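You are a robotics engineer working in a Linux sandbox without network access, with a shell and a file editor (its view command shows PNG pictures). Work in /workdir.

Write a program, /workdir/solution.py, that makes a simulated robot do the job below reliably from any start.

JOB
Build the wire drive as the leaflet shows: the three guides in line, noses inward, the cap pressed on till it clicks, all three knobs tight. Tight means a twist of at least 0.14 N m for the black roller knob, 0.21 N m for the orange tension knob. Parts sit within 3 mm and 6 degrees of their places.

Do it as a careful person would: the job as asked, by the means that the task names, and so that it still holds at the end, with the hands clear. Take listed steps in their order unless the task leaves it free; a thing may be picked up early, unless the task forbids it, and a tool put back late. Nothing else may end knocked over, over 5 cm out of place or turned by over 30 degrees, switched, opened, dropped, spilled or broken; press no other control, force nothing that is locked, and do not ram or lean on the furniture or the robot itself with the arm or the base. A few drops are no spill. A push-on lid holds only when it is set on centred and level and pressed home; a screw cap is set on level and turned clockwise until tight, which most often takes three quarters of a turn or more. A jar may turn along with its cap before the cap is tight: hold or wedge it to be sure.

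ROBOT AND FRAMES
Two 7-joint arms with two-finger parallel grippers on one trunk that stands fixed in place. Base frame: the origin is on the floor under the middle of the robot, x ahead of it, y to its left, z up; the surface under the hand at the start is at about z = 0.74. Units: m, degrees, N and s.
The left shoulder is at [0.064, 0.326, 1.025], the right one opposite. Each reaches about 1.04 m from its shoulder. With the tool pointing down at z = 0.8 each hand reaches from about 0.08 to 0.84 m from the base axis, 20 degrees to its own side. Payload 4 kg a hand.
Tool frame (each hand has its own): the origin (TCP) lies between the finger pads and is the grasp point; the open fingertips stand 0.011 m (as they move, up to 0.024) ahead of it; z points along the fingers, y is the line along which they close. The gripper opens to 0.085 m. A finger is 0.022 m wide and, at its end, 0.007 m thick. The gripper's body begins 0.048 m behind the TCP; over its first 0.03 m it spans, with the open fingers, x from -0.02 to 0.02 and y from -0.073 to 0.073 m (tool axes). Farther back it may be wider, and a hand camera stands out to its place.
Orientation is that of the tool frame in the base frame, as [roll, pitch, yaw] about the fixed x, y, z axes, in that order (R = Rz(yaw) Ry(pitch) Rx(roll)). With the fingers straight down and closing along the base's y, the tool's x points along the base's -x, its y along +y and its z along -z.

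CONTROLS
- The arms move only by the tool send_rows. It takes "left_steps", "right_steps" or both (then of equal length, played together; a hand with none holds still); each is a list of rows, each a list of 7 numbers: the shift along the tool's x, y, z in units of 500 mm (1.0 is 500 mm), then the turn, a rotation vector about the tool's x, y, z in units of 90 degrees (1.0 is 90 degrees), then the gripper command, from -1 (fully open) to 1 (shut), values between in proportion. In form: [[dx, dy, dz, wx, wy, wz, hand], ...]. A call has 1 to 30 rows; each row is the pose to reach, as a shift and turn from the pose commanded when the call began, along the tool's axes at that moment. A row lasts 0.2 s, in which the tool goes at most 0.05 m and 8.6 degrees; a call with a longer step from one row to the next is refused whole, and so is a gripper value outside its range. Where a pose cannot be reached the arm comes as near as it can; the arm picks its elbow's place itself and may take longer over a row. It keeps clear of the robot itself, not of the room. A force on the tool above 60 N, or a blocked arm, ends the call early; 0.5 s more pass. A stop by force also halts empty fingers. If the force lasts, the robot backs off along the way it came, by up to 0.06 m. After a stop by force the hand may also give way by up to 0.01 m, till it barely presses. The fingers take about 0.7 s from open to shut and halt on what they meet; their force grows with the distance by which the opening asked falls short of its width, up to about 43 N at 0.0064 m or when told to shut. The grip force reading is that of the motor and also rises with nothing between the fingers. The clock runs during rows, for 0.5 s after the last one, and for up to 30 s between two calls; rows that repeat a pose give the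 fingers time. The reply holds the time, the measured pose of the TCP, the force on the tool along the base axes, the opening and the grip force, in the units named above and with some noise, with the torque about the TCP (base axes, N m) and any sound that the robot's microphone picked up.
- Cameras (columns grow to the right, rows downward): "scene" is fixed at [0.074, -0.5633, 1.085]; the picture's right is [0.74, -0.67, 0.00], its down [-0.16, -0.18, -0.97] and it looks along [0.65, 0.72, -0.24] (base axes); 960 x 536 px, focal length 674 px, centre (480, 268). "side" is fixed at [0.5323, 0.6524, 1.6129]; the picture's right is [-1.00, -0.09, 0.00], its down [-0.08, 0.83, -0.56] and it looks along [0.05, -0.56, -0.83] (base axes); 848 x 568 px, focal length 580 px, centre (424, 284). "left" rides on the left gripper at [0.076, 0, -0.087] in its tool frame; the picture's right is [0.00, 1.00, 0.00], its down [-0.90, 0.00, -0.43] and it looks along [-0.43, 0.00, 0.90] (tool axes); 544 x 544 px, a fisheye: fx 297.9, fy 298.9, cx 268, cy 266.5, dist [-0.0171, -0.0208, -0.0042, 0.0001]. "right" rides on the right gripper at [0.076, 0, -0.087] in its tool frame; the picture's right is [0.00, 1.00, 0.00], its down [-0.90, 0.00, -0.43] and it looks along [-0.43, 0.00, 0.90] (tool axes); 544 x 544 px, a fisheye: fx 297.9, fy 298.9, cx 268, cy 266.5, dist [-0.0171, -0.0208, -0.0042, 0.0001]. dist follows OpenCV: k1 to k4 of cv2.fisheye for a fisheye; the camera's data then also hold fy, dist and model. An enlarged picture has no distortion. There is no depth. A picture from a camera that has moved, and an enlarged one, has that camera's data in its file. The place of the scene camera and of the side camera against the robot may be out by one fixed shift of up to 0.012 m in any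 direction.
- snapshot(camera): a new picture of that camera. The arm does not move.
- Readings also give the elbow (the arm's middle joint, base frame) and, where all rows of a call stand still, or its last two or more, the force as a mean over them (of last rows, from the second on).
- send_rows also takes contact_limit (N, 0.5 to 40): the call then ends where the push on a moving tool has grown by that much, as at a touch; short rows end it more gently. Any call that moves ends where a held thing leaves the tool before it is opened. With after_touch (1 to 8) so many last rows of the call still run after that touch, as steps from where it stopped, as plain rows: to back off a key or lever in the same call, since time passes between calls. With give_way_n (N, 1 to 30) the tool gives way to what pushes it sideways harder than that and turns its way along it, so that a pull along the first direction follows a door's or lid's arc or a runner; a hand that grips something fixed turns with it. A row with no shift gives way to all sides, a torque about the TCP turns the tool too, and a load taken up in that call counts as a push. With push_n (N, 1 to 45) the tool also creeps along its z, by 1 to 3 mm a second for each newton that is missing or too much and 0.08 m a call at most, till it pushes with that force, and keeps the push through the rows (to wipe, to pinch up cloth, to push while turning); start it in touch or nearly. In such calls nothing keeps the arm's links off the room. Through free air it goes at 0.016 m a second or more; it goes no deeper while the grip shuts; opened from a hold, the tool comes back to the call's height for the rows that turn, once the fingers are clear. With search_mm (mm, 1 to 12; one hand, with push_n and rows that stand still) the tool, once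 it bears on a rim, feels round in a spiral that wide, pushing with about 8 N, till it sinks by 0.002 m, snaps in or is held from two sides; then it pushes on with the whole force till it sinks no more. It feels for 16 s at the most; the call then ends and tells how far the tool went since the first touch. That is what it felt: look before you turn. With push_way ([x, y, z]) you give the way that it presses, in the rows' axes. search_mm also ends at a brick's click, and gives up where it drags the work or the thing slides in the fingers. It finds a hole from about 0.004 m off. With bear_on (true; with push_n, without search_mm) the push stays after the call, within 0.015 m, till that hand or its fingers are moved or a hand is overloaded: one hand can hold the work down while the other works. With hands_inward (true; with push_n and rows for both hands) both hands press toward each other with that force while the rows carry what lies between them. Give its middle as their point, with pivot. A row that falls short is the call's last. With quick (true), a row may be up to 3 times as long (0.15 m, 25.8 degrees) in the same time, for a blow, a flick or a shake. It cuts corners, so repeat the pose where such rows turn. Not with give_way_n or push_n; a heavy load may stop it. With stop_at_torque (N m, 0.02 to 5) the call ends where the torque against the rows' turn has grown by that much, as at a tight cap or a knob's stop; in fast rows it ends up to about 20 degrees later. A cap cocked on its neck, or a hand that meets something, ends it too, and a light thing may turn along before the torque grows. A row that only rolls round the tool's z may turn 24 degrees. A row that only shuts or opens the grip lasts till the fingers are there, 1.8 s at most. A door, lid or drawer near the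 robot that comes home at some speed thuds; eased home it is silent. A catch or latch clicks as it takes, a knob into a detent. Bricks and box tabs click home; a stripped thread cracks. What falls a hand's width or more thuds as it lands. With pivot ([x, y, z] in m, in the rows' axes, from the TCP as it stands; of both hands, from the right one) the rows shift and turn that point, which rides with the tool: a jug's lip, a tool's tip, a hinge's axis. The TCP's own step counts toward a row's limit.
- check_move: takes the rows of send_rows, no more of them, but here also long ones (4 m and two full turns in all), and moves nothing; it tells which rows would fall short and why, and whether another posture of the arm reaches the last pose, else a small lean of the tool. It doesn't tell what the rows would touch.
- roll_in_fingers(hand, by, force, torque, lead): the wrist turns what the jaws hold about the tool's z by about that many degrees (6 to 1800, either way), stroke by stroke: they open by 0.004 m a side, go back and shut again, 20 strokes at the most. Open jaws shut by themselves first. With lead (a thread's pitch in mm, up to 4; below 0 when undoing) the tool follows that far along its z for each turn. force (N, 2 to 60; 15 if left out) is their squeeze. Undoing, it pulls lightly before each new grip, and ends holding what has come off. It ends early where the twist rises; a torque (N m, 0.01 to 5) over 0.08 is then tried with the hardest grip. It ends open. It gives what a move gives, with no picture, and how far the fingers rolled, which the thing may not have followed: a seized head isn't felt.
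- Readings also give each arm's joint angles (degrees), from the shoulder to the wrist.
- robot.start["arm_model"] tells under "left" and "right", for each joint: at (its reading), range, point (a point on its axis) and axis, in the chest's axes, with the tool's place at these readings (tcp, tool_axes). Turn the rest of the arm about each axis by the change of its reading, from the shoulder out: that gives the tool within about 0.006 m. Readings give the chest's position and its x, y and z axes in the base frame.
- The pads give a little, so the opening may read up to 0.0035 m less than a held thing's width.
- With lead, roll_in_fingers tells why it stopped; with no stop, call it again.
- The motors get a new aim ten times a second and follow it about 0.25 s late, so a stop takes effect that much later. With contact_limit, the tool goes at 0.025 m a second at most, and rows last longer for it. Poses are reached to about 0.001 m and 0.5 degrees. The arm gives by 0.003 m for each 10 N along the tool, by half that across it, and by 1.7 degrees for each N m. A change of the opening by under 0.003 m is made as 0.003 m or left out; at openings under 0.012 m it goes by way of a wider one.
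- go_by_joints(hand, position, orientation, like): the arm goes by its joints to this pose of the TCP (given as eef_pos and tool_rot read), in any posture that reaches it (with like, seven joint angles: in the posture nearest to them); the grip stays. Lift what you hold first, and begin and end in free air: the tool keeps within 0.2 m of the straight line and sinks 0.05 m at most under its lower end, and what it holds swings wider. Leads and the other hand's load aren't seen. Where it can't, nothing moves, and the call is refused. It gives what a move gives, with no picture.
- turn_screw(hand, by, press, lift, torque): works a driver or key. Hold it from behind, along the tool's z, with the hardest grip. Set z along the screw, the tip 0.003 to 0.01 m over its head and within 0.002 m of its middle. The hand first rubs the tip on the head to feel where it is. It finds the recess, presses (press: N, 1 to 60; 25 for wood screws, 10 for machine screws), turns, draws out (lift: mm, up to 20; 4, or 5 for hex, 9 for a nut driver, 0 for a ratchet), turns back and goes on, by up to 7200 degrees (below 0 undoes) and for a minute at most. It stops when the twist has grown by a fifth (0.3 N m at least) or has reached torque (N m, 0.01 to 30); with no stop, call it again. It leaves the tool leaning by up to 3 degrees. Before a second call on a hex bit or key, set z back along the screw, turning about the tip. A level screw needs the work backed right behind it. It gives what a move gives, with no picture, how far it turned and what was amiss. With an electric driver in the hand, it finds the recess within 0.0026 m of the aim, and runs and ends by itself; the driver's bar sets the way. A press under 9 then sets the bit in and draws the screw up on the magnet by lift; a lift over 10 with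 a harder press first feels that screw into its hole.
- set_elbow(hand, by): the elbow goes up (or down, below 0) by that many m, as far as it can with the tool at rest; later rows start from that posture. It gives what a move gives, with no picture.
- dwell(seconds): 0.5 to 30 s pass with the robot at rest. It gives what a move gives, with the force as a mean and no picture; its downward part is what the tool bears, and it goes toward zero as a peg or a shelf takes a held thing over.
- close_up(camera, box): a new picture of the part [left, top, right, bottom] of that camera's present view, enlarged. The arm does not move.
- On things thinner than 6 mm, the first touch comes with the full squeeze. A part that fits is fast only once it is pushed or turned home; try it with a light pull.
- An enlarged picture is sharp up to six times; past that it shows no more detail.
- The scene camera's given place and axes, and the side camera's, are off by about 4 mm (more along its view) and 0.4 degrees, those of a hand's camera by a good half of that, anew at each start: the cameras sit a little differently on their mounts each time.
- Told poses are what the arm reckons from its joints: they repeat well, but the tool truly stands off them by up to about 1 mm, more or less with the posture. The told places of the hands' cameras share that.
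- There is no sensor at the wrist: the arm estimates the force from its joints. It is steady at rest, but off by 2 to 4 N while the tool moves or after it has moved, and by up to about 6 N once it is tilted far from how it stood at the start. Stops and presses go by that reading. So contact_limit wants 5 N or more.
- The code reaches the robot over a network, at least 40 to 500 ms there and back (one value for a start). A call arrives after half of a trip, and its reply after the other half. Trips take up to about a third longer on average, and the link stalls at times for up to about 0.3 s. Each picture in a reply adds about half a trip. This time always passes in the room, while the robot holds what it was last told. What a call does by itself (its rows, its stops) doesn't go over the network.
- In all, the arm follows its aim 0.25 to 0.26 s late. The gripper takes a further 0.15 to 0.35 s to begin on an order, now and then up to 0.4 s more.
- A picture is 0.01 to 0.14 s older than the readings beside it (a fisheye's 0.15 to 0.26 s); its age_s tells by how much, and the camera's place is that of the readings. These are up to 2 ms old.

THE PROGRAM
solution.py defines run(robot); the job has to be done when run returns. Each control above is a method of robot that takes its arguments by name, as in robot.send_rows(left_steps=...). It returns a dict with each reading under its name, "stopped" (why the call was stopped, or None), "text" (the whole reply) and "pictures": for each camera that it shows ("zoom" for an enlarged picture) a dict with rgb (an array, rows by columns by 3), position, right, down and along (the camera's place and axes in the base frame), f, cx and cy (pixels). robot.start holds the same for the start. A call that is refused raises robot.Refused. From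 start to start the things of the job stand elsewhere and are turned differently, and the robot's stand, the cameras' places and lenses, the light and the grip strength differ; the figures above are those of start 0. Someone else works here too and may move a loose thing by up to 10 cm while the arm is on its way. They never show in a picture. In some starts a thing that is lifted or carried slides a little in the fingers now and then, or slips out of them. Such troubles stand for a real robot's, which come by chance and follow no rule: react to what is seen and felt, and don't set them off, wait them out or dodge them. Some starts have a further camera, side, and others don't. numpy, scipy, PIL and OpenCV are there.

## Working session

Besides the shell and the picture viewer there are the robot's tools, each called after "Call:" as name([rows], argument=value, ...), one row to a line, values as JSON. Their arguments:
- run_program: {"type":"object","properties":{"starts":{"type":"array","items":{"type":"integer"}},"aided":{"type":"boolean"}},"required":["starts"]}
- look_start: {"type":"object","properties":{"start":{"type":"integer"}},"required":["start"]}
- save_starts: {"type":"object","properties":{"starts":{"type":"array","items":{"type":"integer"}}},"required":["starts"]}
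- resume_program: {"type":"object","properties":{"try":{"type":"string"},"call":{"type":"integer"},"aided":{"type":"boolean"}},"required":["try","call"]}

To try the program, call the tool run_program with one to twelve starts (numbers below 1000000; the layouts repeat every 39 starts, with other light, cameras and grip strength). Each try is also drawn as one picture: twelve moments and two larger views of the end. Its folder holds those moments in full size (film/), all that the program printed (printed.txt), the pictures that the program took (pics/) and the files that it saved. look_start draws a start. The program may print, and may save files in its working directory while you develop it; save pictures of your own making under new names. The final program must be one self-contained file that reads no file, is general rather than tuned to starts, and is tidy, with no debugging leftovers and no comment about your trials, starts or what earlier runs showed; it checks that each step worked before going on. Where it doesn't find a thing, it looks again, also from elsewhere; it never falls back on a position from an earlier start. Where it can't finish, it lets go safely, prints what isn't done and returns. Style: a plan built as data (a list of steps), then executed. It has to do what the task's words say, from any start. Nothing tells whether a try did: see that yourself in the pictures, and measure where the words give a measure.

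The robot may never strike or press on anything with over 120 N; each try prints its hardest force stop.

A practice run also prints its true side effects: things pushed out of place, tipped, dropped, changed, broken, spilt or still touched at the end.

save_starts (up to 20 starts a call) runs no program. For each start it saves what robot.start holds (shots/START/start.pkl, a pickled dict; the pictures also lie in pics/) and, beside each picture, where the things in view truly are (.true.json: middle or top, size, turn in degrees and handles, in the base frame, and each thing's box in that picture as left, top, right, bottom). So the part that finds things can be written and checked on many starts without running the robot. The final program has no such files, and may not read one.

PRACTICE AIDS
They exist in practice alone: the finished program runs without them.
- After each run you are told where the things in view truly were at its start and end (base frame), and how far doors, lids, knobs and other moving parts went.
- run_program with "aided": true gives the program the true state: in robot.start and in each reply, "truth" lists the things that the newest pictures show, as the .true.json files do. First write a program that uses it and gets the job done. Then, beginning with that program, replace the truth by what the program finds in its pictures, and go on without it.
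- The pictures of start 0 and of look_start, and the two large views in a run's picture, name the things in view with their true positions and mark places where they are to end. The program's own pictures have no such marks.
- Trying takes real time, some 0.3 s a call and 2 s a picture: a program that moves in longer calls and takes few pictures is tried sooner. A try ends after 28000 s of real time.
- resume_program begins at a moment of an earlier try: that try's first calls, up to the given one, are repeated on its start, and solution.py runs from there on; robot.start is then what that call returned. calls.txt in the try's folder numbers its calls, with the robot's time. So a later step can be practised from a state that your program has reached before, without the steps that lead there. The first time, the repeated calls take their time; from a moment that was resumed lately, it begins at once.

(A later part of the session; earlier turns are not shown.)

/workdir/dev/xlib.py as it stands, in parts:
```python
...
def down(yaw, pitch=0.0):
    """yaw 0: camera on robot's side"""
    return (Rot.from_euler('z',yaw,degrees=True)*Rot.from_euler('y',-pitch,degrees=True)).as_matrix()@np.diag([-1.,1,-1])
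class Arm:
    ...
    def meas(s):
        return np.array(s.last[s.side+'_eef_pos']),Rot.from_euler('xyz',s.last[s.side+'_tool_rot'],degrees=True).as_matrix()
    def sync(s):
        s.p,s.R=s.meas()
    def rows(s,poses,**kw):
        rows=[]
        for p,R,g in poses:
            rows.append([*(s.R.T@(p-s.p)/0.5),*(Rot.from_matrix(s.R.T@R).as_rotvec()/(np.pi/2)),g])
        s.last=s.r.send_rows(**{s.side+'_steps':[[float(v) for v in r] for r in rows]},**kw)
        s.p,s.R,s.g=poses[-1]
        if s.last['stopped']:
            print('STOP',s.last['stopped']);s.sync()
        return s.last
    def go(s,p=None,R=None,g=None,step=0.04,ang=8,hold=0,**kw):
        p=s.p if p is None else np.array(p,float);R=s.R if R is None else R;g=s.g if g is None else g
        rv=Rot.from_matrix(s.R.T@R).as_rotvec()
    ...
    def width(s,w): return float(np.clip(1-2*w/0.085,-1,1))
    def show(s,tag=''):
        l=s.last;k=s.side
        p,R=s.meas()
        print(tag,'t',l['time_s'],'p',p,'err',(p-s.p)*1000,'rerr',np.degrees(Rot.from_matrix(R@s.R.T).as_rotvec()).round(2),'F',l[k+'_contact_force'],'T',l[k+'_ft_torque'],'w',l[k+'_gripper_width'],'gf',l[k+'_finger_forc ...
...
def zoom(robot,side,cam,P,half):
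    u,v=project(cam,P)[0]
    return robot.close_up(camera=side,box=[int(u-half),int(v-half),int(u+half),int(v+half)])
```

View /workdir/pics/t.png

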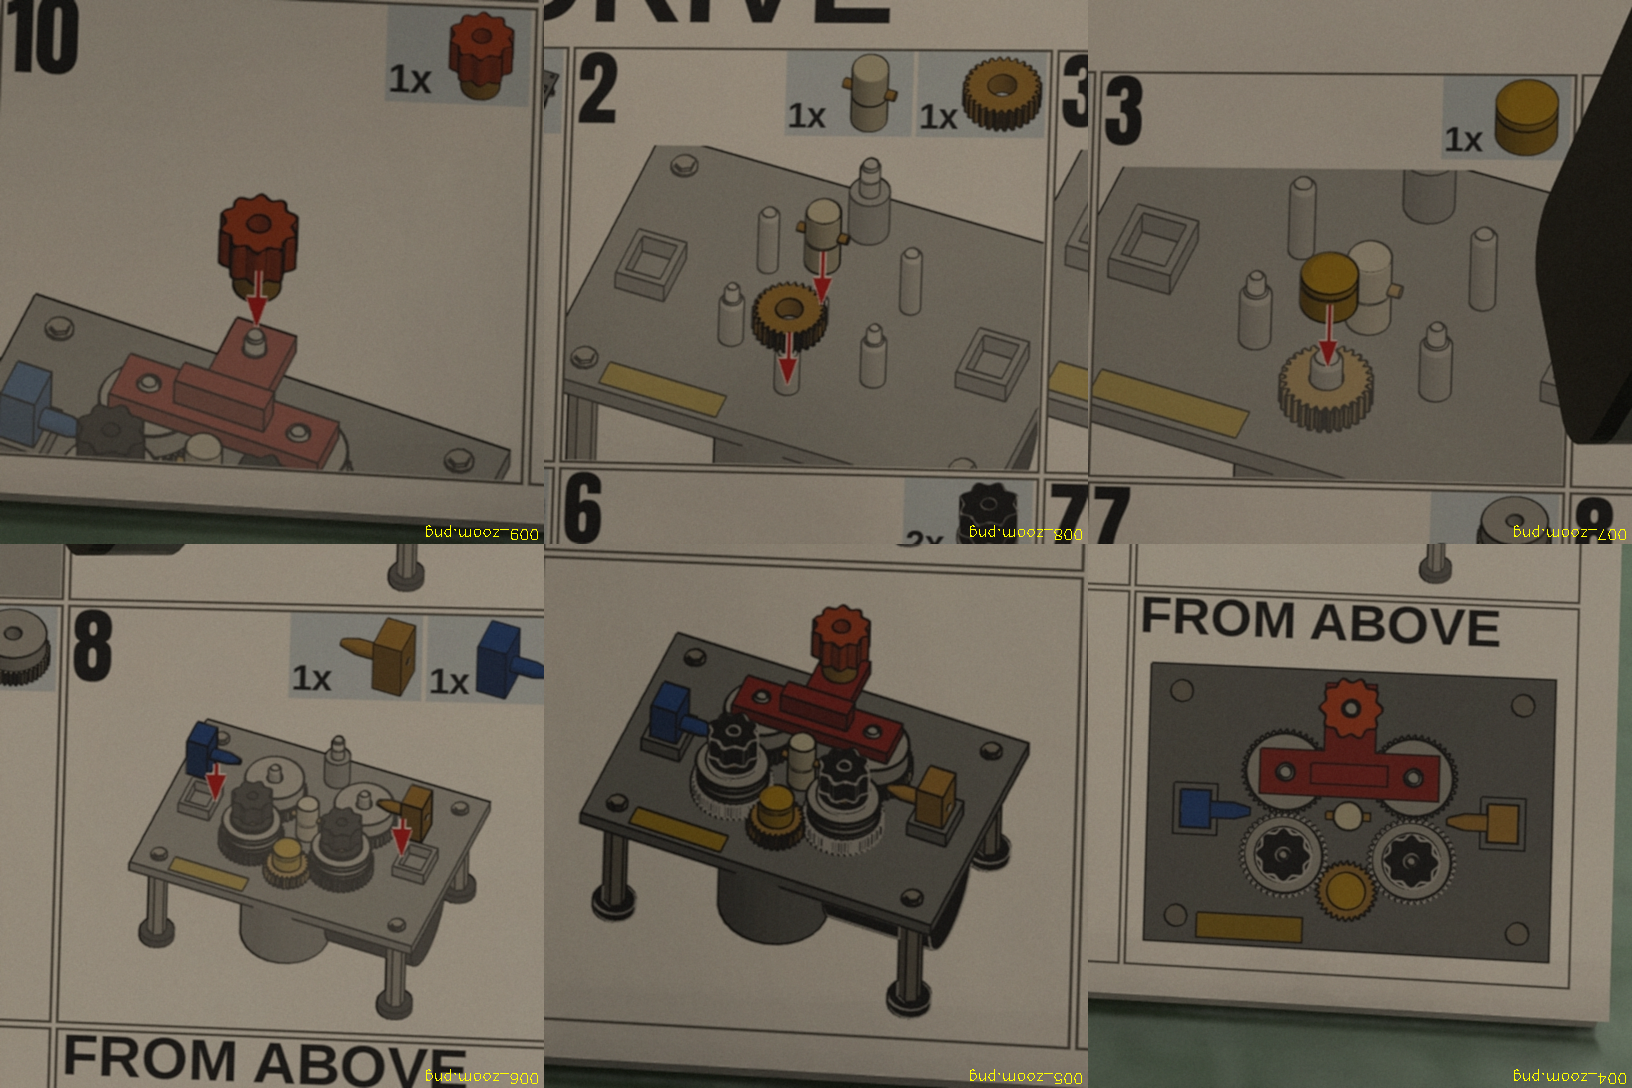

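View /workdir/pics/t2.png

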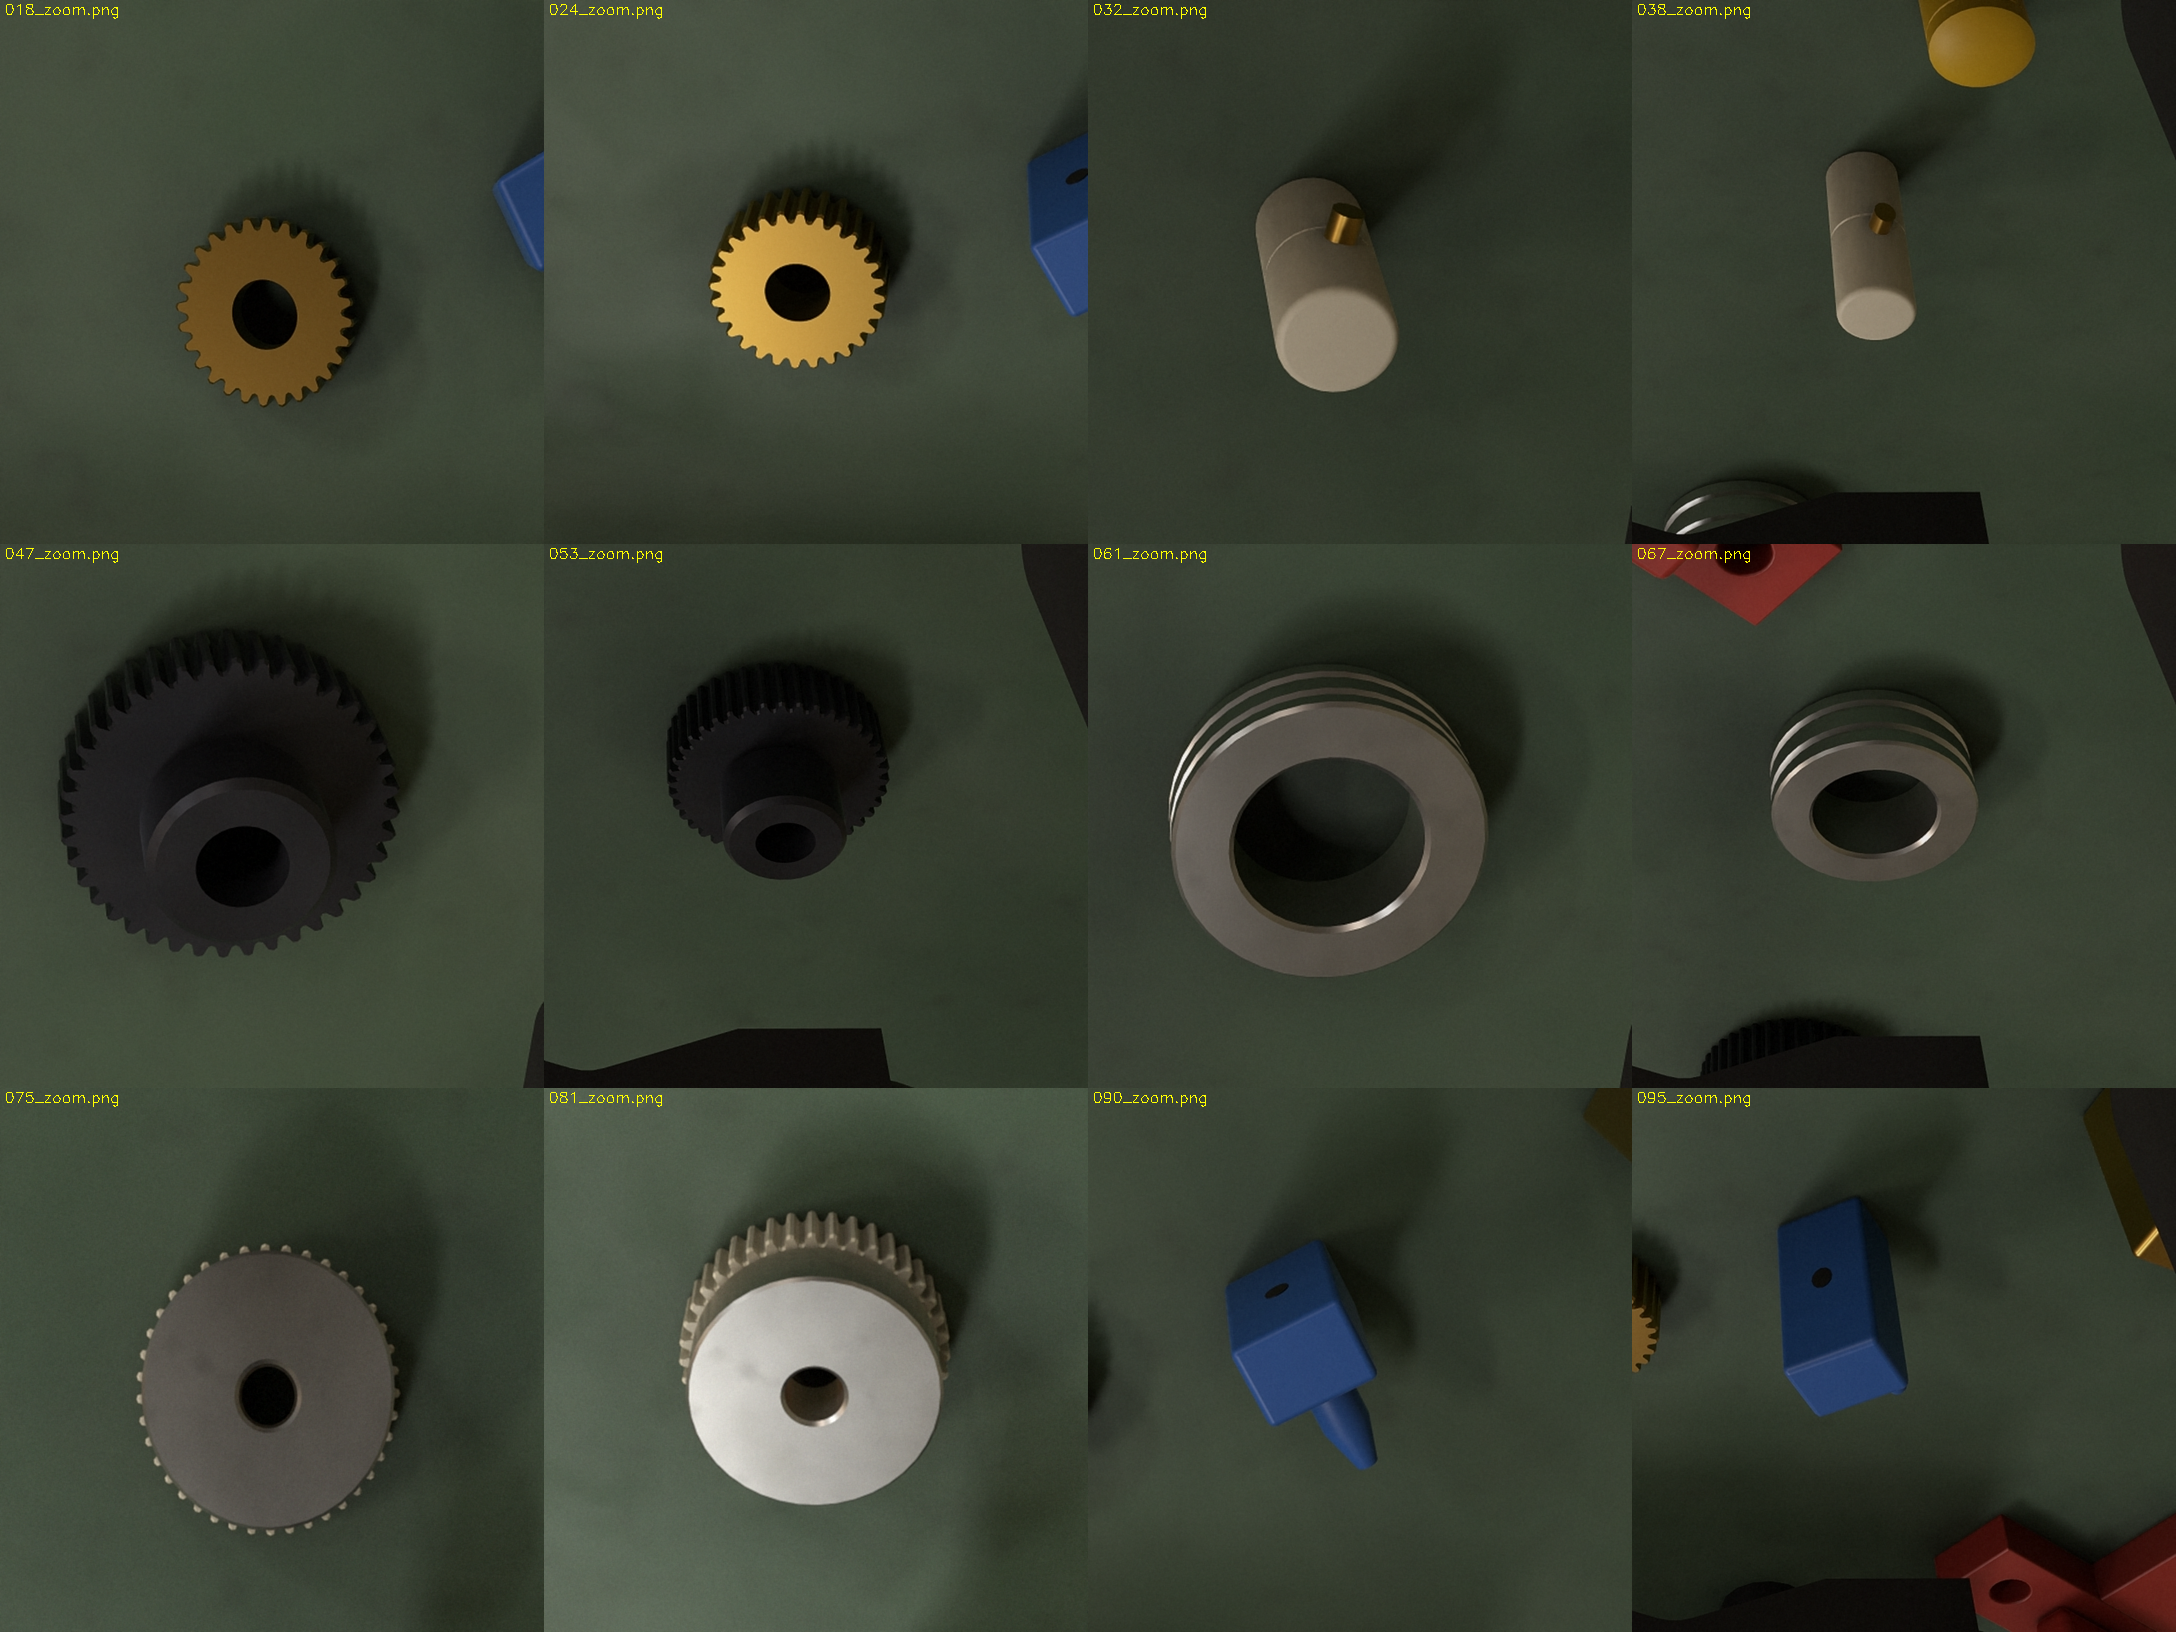

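View /workdir/pics/t3.png

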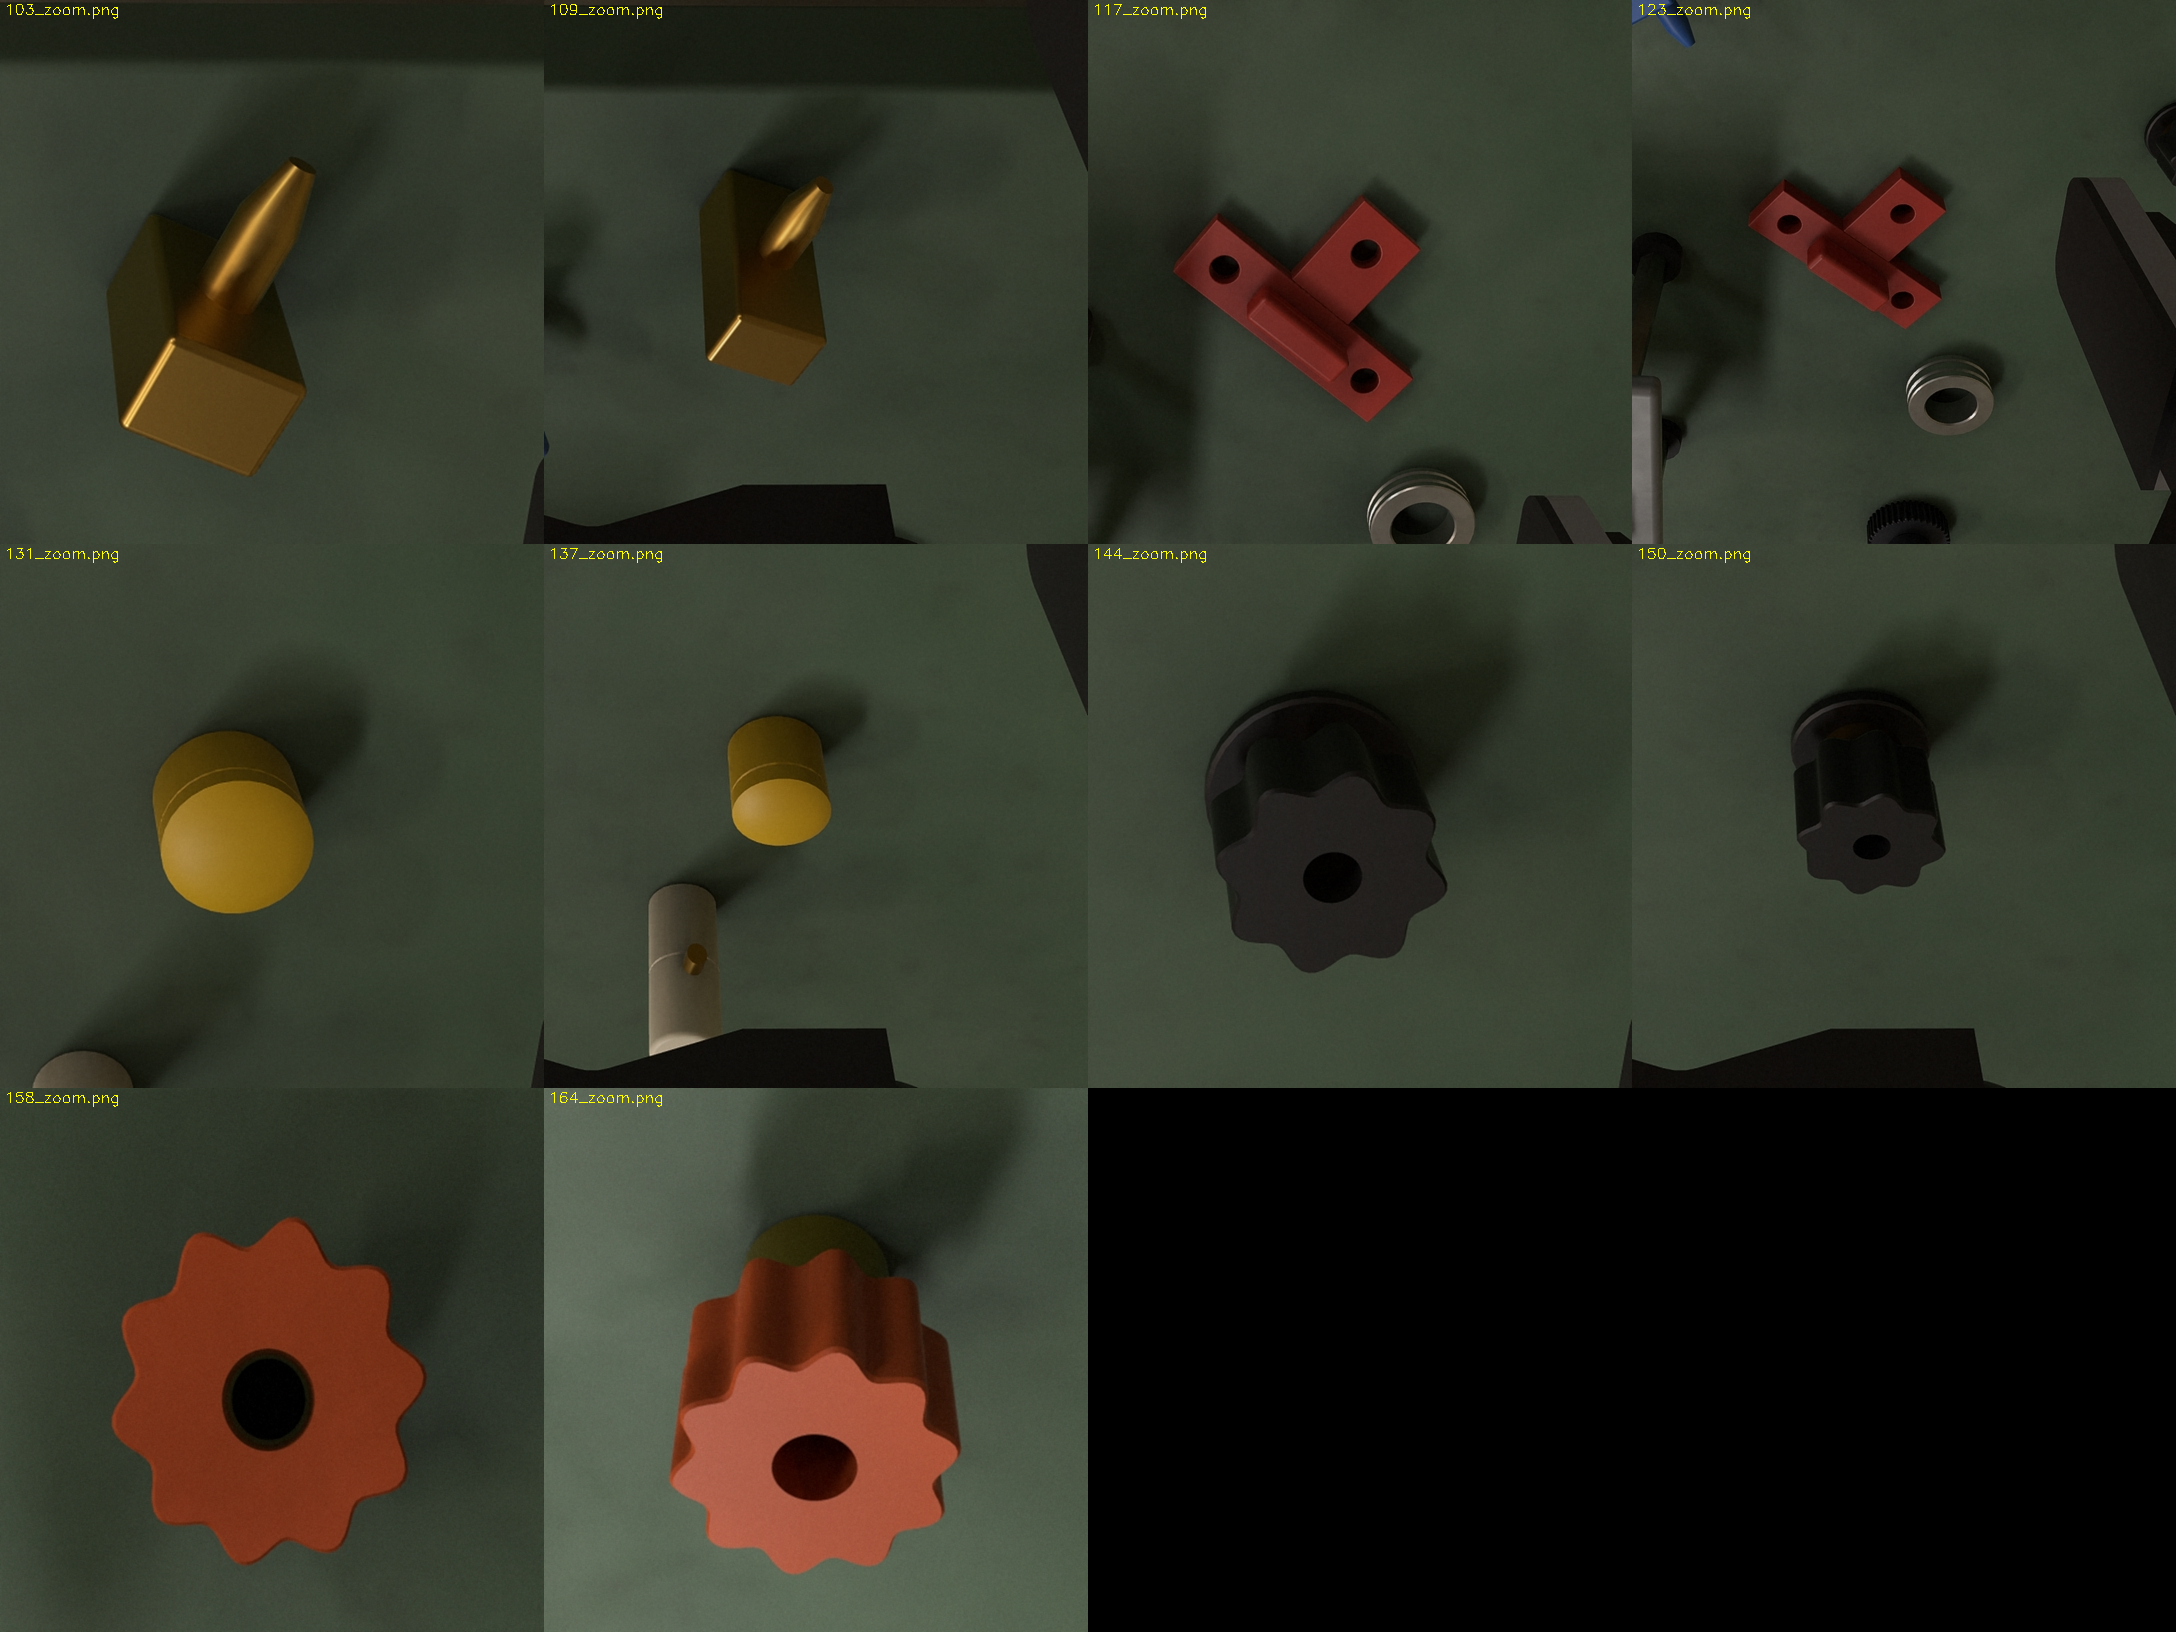

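```bash
cd /workdir; python3 - <<'E'
s=open('dev/xlib.py').read()
s=s.replace("""        if s.last['stopped']:
            print('STOP',s.last['stopped']);s.sync()
""","""        if s.last['stopped']:
            print('STOP',s.last['stopped']);s.sync()
        elif np.linalg.norm(s.meas()[0]-s.p)>0.004:
            print('SHORT',s.meas()[0]-s.p,s.last['text'][:300]);s.sync()
""")
s+='''
def turn(arm,p,yaw0,yaw1,pitch=0):
    n=max(1,int(np.ceil(abs(yaw1-yaw0)/80)));p0=arm.p.copy()
    for i in range(1,n+1): arm.go(p0+(np.array(p)-p0)*i/n,down(yaw0+(yaw1-yaw0)*i/n,pitch),hold=2 if i==n else 0)
'''
open('dev/xlib.py','w').write(s)
E
cat > dev/x3.py <<'E'
def run(robot):
    A=Arm(robot,'right');B=Arm(robot,'left')
    C=np.array([0.666,-0.014,0.82])
    log=[]
    def shots(arm,tag):
        c=robot.snapshot(camera=arm.side)['pictures'][arm.side]
        for h in (170,85):
            z=zoom(robot,arm.side,c,C,h)['pictures']['zoom']
            log.append(dict(tag=tag,side=arm.side,pic=z,read={k:v for k,v in arm.last.items() if k not in('pictures',)}))
        arm.show(tag);print([ (k,v) for k,v in arm.last.items() if 'allow' in k])
    B.go([0.35,0.45,1.05])
    y0=0
    for yaw in (0,-90,-180,-270):
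        for off,z in ((0.04,0.90),(-0.02,0.90)):
            a=np.radians(yaw)
            turn(A,[C[0]+off*np.cos(a),C[1]+off*np.sin(a),z],y0,yaw);y0=yaw
            shots(A,f'{yaw} {off}')
    A.go([0.6,-0.05,1.0]);turn(A,[0.4,-0.35,1.0],y0,-140)
    r=robot.check_move(left_steps=[[0,0,0,0,0,1,-1],[0,0,0,0,0,2,-1],[0,0,0,0,0,3,-1],[0,0,0,0,0,3.9,-1]]);print(r['text'],r.keys())
    r=robot.check_move(left_steps=[[-0.5,0,0.3,0,0,0,-1],[-0.8,0,0.5,0,0,0,-1],[-1.0,0,0.5,0,0,0,-1]]);print(r['text'],{k:v for k,v in r.items() if k!='text' and k!='truth'})
    B.go([0.6,0.05,1.0]);B.show();print([ (k,v) for k,v in B.last.items() if 'allow' in k])
    y0=0
    for yaw in (0,-90,-180,-270):
        off,z=0.02,0.90
        a=np.radians(yaw)
        turn(B,[C[0]+off*np.cos(a),C[1]+off*np.sin(a),z],y0,yaw);y0=yaw
        shots(B,f'{yaw} {off}')
    pickle.dump(log,open('log.pkl','wb'))
E
cat dev/xlib.py dev/x3.py > solution.py
```

```text
(no output)
```

Call:
run_program(starts=[0])

```text
start 0: the program crashed; ended at 44 s after 54 calls; force stops 0; side effects: none; picture: runs/006_start0/film.png
truly, at the start (base frame, m): wire drive base middle [0.666, -0.014, 0.798], turned -94.0 degrees; brass pinion middle [0.51, 0.032, 0.745], turned -146.0 degrees; white centre guide middle [0.775, 0.318, 0.755], turned 168.0 degrees; black drive gear middle [0.541, 0.387, 0.751], turned 64.0 degrees; grooved feed roller middle [0.693, 0.194, 0.746], turned -167.0 degrees; geared pressure roller middle [0.526, -0.102, 0.751], turned 46.0 degrees; black drive gear middle [0.795, 0.182, 0.751], turned 169.0 degrees; grooved feed roller middle [0.893, 0.295, 0.746], turned 134.0 degrees; geared pressure roller middle [0.84, -0.114, 0.751], turned -112.0 degrees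; blue inlet guide middle [0.501, 0.085, 0.756], turned 28.0 degrees; brass outlet guide middle [0.452, 0.139, 0.756], turned 155.0 degrees; red pressure bridge middle [0.603, 0.158, 0.75], turned 50.0 degrees; yellow shaft cap middle [0.728, 0.335, 0.748], turned -28.0 degrees; black roller knob middle [0.558, 0.271, 0.751], turned 37.0 degrees; black roller knob middle [0.695, 0.464, 0.751], turned 161.0 degrees; orange tension knob middle [0.521, -0.233, 0.757], turned -10.0 degrees
truly, at the end (base frame, m): wire drive base middle [0.666, -0.014, 0.798], turned -94.0 degrees; brass pinion middle [0.51, 0.032, 0.745], turned -146.0 degrees; white centre guide middle [0.775, 0.318, 0.755], turned 168.0 degrees; black drive gear middle [0.541, 0.387, 0.751], turned 64.0 degrees; grooved feed roller middle [0.693, 0.194, 0.746], turned -167.0 degrees; geared pressure roller middle [0.526, -0.102, 0.751], turned 46.0 degrees; black drive gear middle [0.795, 0.182, 0.751], turned 169.0 degrees; grooved feed roller middle [0.893, 0.295, 0.746], turned 134.0 degrees; geared pressure roller middle [0.84, -0.114, 0.751], turned -112.0 degrees; blue inlet guide middle [0.501, 0.085, 0.756], turned 28.0 degrees; brass outlet guide middle [0.452, 0.139, 0.756], turned 155.0 degrees; red pressure bridge middle [0.603, 0.158, 0.75], turned 50.0 degrees; yellow shaft cap middle [0.728, 0.335, 0.748], turned -28.0 degrees; black roller knob middle [0.558, 0.271, 0.751], turned 37.0 degrees; black roller knob middle [0.695, 0.464, 0.751], turned 161.0 degrees; orange tension knob middle [0.521, -0.233, 0.757], turned -10.0 degrees
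1.5]
left_elbow: [0.426, 0.3
SHORT [-0.081   0.1176  0.1011] time_s: 41.6
left_eef_pos: [0.585, 0.0836, 1.0011]
left_tool_rot: [-179.3, 0.6, 179.0]
left_contact_force: [0.0, 0.0, 1.3]
left_ft_torque: [0.06, -0.19, -0.07]
left_gripper_width: 0.0851
left_finger_force: 0.0
left_joint angles: [175.2, -61.4, 90.2, 60.5, 64.7, 102.6, 122.4]
left_elbow: [0.426, 0.34
-90 0.02 t 41.6 p [0.585  0.0836 1.0011] err [0. 0. 0.] rerr [0. 0. 0.] F [0.0, 0.0, 1.3] T [0.06, -0.19, -0.07] w 0.0851 gf 0.0 q [175.2, -61.4, 90.2, 60.5, 64.7, 102.6, 122.4]
[("left joints allow a turn about the tool's z of", [50.0, -300.0])]
SHORT [-0.0286  0.0484  0.0494] time_s: 43.0
left_eef_pos: [0.5869, 0.0832, 1.0]
left_tool_rot: [-179.3, 0.7, 174.8]
left_contact_force: [-0.7, 0.2, 0.6]
left_ft_torque: [-0.09, 0.02, 0.03]
left_gripper_width: 0.0851
left_finger_force: 0.1
left_joint angles: [175.3, -61.9, 89.8, 60.2, 65.3, 102.8, 126.7]
left_elbow: [0.428, 0.348,
SHORT [-0.0542  0.0896  0.0905] time_s: 44.1
left_eef_pos: [0.5891, 0.08, 0.995]
left_tool_rot: [-179.1, 1.0, 167.2]
left_contact_force: [0.2, 0.1, 0.4]
left_ft_torque: [0.07, -0.07, -0.03]
left_gripper_width: 0.0851
left_finger_force: 0.0
left_joint angles: [175.4, -59.7, 95.3, 60.4, 61.0, 99.0, 135.8]
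left_elbow: [0.42, 0.347, 1
Traceback (most recent call last):
  File "solution.py", line 81, in run
    turn(B,[C[0]+off*np.cos(a),C[1]+off*np.sin(a),z],y0,yaw);y0=yaw
    ~~~~^^^^^^^^^^^^^^^^^^^^^^^^^^^^^^^^^^^^^^^^^^^^^^^^^^^^
  File "solution.py", line 55, in turn
    for i in range(1,n+1): arm.go(p0+(np.array(p)-p0)*i/n,down(yaw0+(yaw1-yaw0)*i/n,pitch),hold=2 if i==n else 0)
                           ~~~~~~^^^^^^^^^^^^^^^^^^^^^^^^^^^^^^^^^^^^^^^^^^^^^^^^^^^^^^^^^^^^^^^^^^^^^^^^^^^^^^^^
  File "solution.py", line 33, in go
    r=s.rows(P[:k],**kw);P=P[k:]
  File "solution.py", line 18, in rows
    s.last=s.r.send_rows(**{s.side+'_steps':[[float(v) for v in r] for r in rows]},**kw)
           ~~~~~~~~~~~~~^^^^^^^^^^^^^^^^^^^^^^^^^^^^^^^^^^^^^^^^^^^^^^^^^^^^^^^^^^^^^^^^
Refused: row 1 steps farther than a row can; nothing moved
```

```bash
cd /workdir; cut -c1-420 runs/006_start0/printed.txt | head -60; cat runs/006_start0/calls.txt | tail -12
```

```text
SHORT [-0.0067 -0.0021  0.002 ] time_s: 4.6
left_eef_pos: [0.3498, 0.4502, 1.0499]
left_tool_rot: [-180.0, 0.0, -180.0]
left_contact_force: [0.2, 0.8, 0.0]
left_ft_torque: [-0.11, -0.03, -0.19]
left_gripper_width: 0.0851
left_finger_force: 0.0
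left_joint angles: [88.1, -36.6, 71.0, 105.9, 34.4, 88.1, 157.4]
left_elbow: [0.062, 0.5
0 0.04 t 4.6 p [ 0.6993 -0.0161  0.902 ] err [0. 0. 0.] rerr [0. 0. 0.] F [0.5, -2.8, 1.7] T [0.19, 0.06, 0.13] w 0.0851 gf 0.2 q [25.9, 75.2, -18.2, 1.0, 18.0, 103.6, 153.7]
[("right joints allow a turn about the tool's z of", [330.0, -20.0])]
0 -0.02 t 7.1 p [ 0.6457 -0.0144  0.9007] err [-0.3 -0.4  0.7] rerr [ 0.2 -0.2  0. ] F [0.2, -0.4, 2.3] T [-0.17, 0.02, 0.0] w 0.0851 gf 0.1 q [22.3, 58.3, -19.3, 40.7, 16.4, 82.5, 145.1]
[("right joints allow a turn about the tool's z of", [340.0, -30.0])]
-90 0.04 t 11.9 p [ 0.6663 -0.0541  0.901 ] err [ 0.3 -0.1  1. ] rerr [-0.  0. -0.] F [-1.2, -1.3, 1.2] T [0.19, -0.17, 0.08] w 0.0851 gf 0.0 q [23.2, 57.6, -4.1, 39.9, 3.5, 82.6, 64.3]
[("right joints allow a turn about the tool's z of", [260.0, -120.0])]
-90 -0.02 t 13.9 p [0.6658 0.0062 0.9006] err [-0.2  0.2  0.6] rerr [-0.1 -0.   0.1] F [-0.5, -0.7, 0.7] T [-0.01, -0.04, 0.0] w 0.0851 gf 0.0 q [28.2, 64.3, -3.7, 25.4, 3.4, 90.4, 60.3]
[("right joints allow a turn about the tool's z of", [240.0, -120.0])]
-180 0.04 t 18.5 p [ 0.6264 -0.0143  0.901 ] err [ 0.4 -0.3  1. ] rerr [ 0.2 -0.1  0.2] F [1.0, -0.6, 0.5] T [0.09, 0.14, -0.02] w 0.0851 gf 0.0 q [32.6, 53.8, 10.2, 48.0, -8.6, 78.6, -24.6]
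[("right joints allow a turn about the tool's z of", [160.0, -220.0])]
-180 -0.02 t 20.6 p [ 0.6862 -0.0139  0.9006] err [0.2 0.1 0.6] rerr [ 0.1 -0.1  0.1] F [0.0, -2.5, 2.3] T [0.23, -0.08, -0.06] w 0.0851 gf 0.1 q [28.2, 66.7, 10.2, 19.9, -9.5, 93.6, -24.6]
[("right joints allow a turn about the tool's z of", [150.0, -200.0])]
-270 0.04 t 25.3 p [0.666  0.0262 0.901 ] err [0.  0.2 1. ] rerr [ 0.4 -0.1 -0. ] F [-1.1, -2.5, 0.7] T [0.25, -0.17, -0.02] w 0.0851 gf 0.0 q [32.9, 67.1, 18.2, 19.2, -17.1, 94.4, -117.0]
[("right joints allow a turn about the tool's z of", [60.0, -300.0])]
-270 -0.02 t 27.3 p [ 0.6659 -0.034   0.9011] err [-0.1  0.   1.1] rerr [ 0.4 -0.1  0.1] F [1.3, -2.5, 1.9] T [0.3, 0.21, 0.1] w 0.0851 gf 0.1 q [30.9, 59.1, 18.2, 37.4, -15.9, 84.8, -109.9]
[("right joints allow a turn about the tool's z of", [70.0, -300.0])]
left hand would fall short: row 1, 2, 3 (row 1: joint 6, 7 at its end (1 is at the shoulder); short by 0.001 m and 39.0 degrees; another posture of the arm reaches the last pose) dict_keys(['stopped', 'text', 'left hand would fall short', 'pictures'])
left hand would fall short: row 3 (row 3: joint 7 at its end (1 is at the shoulder); short by 0.088 m and 0.0 degrees; no clear posture reaches the last pose from here; it does with the tool turned by [21.0, -21.0, 0.0] degrees about the base axes) {'stopped': None, 'left hand would fall short': 'row 3 (row 3: joint 7 at its end (1 is at the shoulder); short by 0.088 m and 0.0 degrees; no clear posture reaches the la
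SHORT [-0.0194  0.0346  0.0042] time_s: 38.4
left_eef_pos: [0.5806, 0.0846, 1.0042]
left_tool_rot: [-179.7, 0.2, -179.5]
left_contact_force: [-0.7, 0.9, 1.1]
left_ft_torque: [-0.07, -0.09, -0.1]
left_gripper_width: 0.0851
left_finger_force: 0.0
left_joint angles: [175.4, -57.1, 98.4, 60.6, 57.3, 98.7, 123.3]
left_elbow: [0.41, 0.3
 t 38.4 p [0.5806 0.0846 1.0042] err [0. 0. 0.] rerr [0. 0. 0.] F [-0.7, 0.9, 1.1] T [-0.07, -0.09, -0.1] w 0.0851 gf 0.0 q [175.4, -57.1, 98.4, 60.6, 57.3, 98.7, 123.3]
[("left joints allow a turn about the tool's z of", [50.0, -290.0])]
SHORT [-0.1035  0.0985  0.1034] time_s: 39.4
left_eef_pos: [0.5825, 0.0845, 1.0034]
left_tool_rot: [-179.7, 0.3, -179.5]
left_contact_force: [0.7, -0.3, 1.4]
left_ft_torque: [0.14, 0.07, -0.17]
left_gripper_width: 0.0851
left_finger_force: 0.1
left_joint angles: [175.4, -61.1, 90.4, 60.2, 64.3, 103.1, 120.9]
left_elbow: [0.425, 0.
0 0.02 t 39.4 p [0.5825 0.0845 1.0034] err [0. 0. 0.] rerr [0. 0. 0.] F [0.7, -0.3, 1.4] T [0.14, 0.07, -0.17] w 0.0851 gf 0.1 q [175.4, -61.1, 90.4, 60.2, 64.3, 103.1, 120.9]
[("left joints allow a turn about the tool's z of", [50.0, -290.0])]
SHORT [-0.0404  0.0587  0.0506] time_s: 40.8
left_eef_pos: [0.5838, 0.0839, 1.0023]
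left_tool_rot: [-179.7, 0.3, 180.0]
left_contact_force: [0.4, -0.2, 1.6]
left_ft_torque: [0.02, 0.11, -0.09]
left_gripper_width: 0.0851
left_finger_force: 0.0
left_joint angles: [175.6, -61.3, 90.5, 59.9, 64.5, 103.1, 121.5]
left_elbow: [0.426, 0.3
SHORT [-0.081   0.1176  0.1011] time_s: 41.6
left_eef_pos: [0.585, 0.0836, 1.0011]
42 38.4 s send_rows
43 39.4 s send_rows
44 39.5 s snapshot
45 39.7 s close_up
46 39.9 s close_up
47 40.8 s send_rows
48 41.6 s send_rows
49 41.7 s snapshot
50 41.9 s close_up
51 42.1 s close_up
52 43.0 s send_rows
53 44.1 s send_rows
```

```bash
cd /workdir; cat >> dev/xlib.py <<'E'
def like(side,p,yaw):
    sg=1 if side=='right' else -1
    d=np.array(p)+[0,0,0.3095]-[0.06,-0.33*sg,1.0247]
    az=np.degrees(np.arctan2(d[1],d[0]));r=np.hypot(d[0],d[1]);L=np.hypot(r,d[2]);a,b=0.4208,0.3143
    j4=np.degrees(np.arccos(np.clip((L*L-a*a-b*b)/(2*a*b),-1,1)))
    j2=np.degrees(np.arctan2(r,d[2])-np.arctan2(b*np.sin(np.radians(j4)),a+b*np.cos(np.radians(j4))))
    j7=(yaw-az)%360-180
    return [sg*az,j2,0,j4,0,180-j2-j4,-j7 if sg<0 else j7]
def gbj(arm,p,yaw):
    l=[float(v) for v in like(arm.side,p,yaw)]
    arm.last=arm.r.go_by_joints(hand=arm.side,position=[float(v) for v in p],orientation=[float(v) for v in Rot.from_matrix(down(yaw)).as_euler('xyz',degrees=True)],like=l)
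    arm.p=np.array(p,float);arm.R=down(yaw);print('like',np.round(l),arm.last['stopped']);arm.show('gbj')
E
cat > dev/x3.py <<'E'
def run(robot):
    A=Arm(robot,'right');B=Arm(robot,'left')
    C=np.array([0.666,-0.014,0.82])
    log=[]
    def shots(arm,tag):
        c=robot.snapshot(camera=arm.side)['pictures'][arm.side]
        for h in (170,85):
            z=zoom(robot,arm.side,c,C,h)['pictures']['zoom']
            log.append(dict(tag=tag,side=arm.side,pic=z,read={k:v for k,v in arm.last.items() if k not in('pictures',)}))
        arm.show(tag);print([ (k,v) for k,v in arm.last.items() if 'allow' in k])
        pickle.dump(log,open('log.pkl','wb'))
    for p,y in (([0.45,0.35,1.1],40),([0.4,0.5,1.05],60)):
        try: gbj(B,p,y);print(B.last['text'])
        except robot.Refused as e: print('refused',e)
    sc=robot.start['pictures']['scene']
    gbj(A,[0.35,-0.25,0.93],48)
    zoom(robot,'scene',sc,A.p+[0,0,0.06],190)
    A.go(g=A.width(0.035),hold=5);A.show();zoom(robot,'scene',sc,A.p+[0,0,0.06],190)
    A.go(R=down(138),hold=2);A.show();zoom(robot,'scene',sc,A.p+[0,0,0.08],220)
    A.go(g=-1,hold=3)
    gbj(A,[0.5,-0.1,1.0],-20)
    y0=-20
    for yaw in (-20,-110,-200,-280):
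        for off,z in ((0.02,0.89),(-0.02,0.89)):
            a=np.radians(yaw)
            turn(A,[C[0]+off*np.cos(a),C[1]+off*np.sin(a),z],y0,yaw);y0=yaw
            shots(A,f'{yaw} {off}')
    A.go([0.6,-0.05,1.0]);turn(A,[0.3,-0.5,1.0],y0,-180);A.show()
    gbj(B,[0.6,0.05,1.0],10)
    y0=10
    for yaw in (10,100,190,280):
        off,z=0.0,0.89
        a=np.radians(yaw)
        turn(B,[C[0]+off*np.cos(a),C[1]+off*np.sin(a),z],y0,yaw);y0=yaw
        shots(B,f'{yaw} {off}')
E
cat dev/xlib.py dev/x3.py > solution.py
```

```text
(no output)
```

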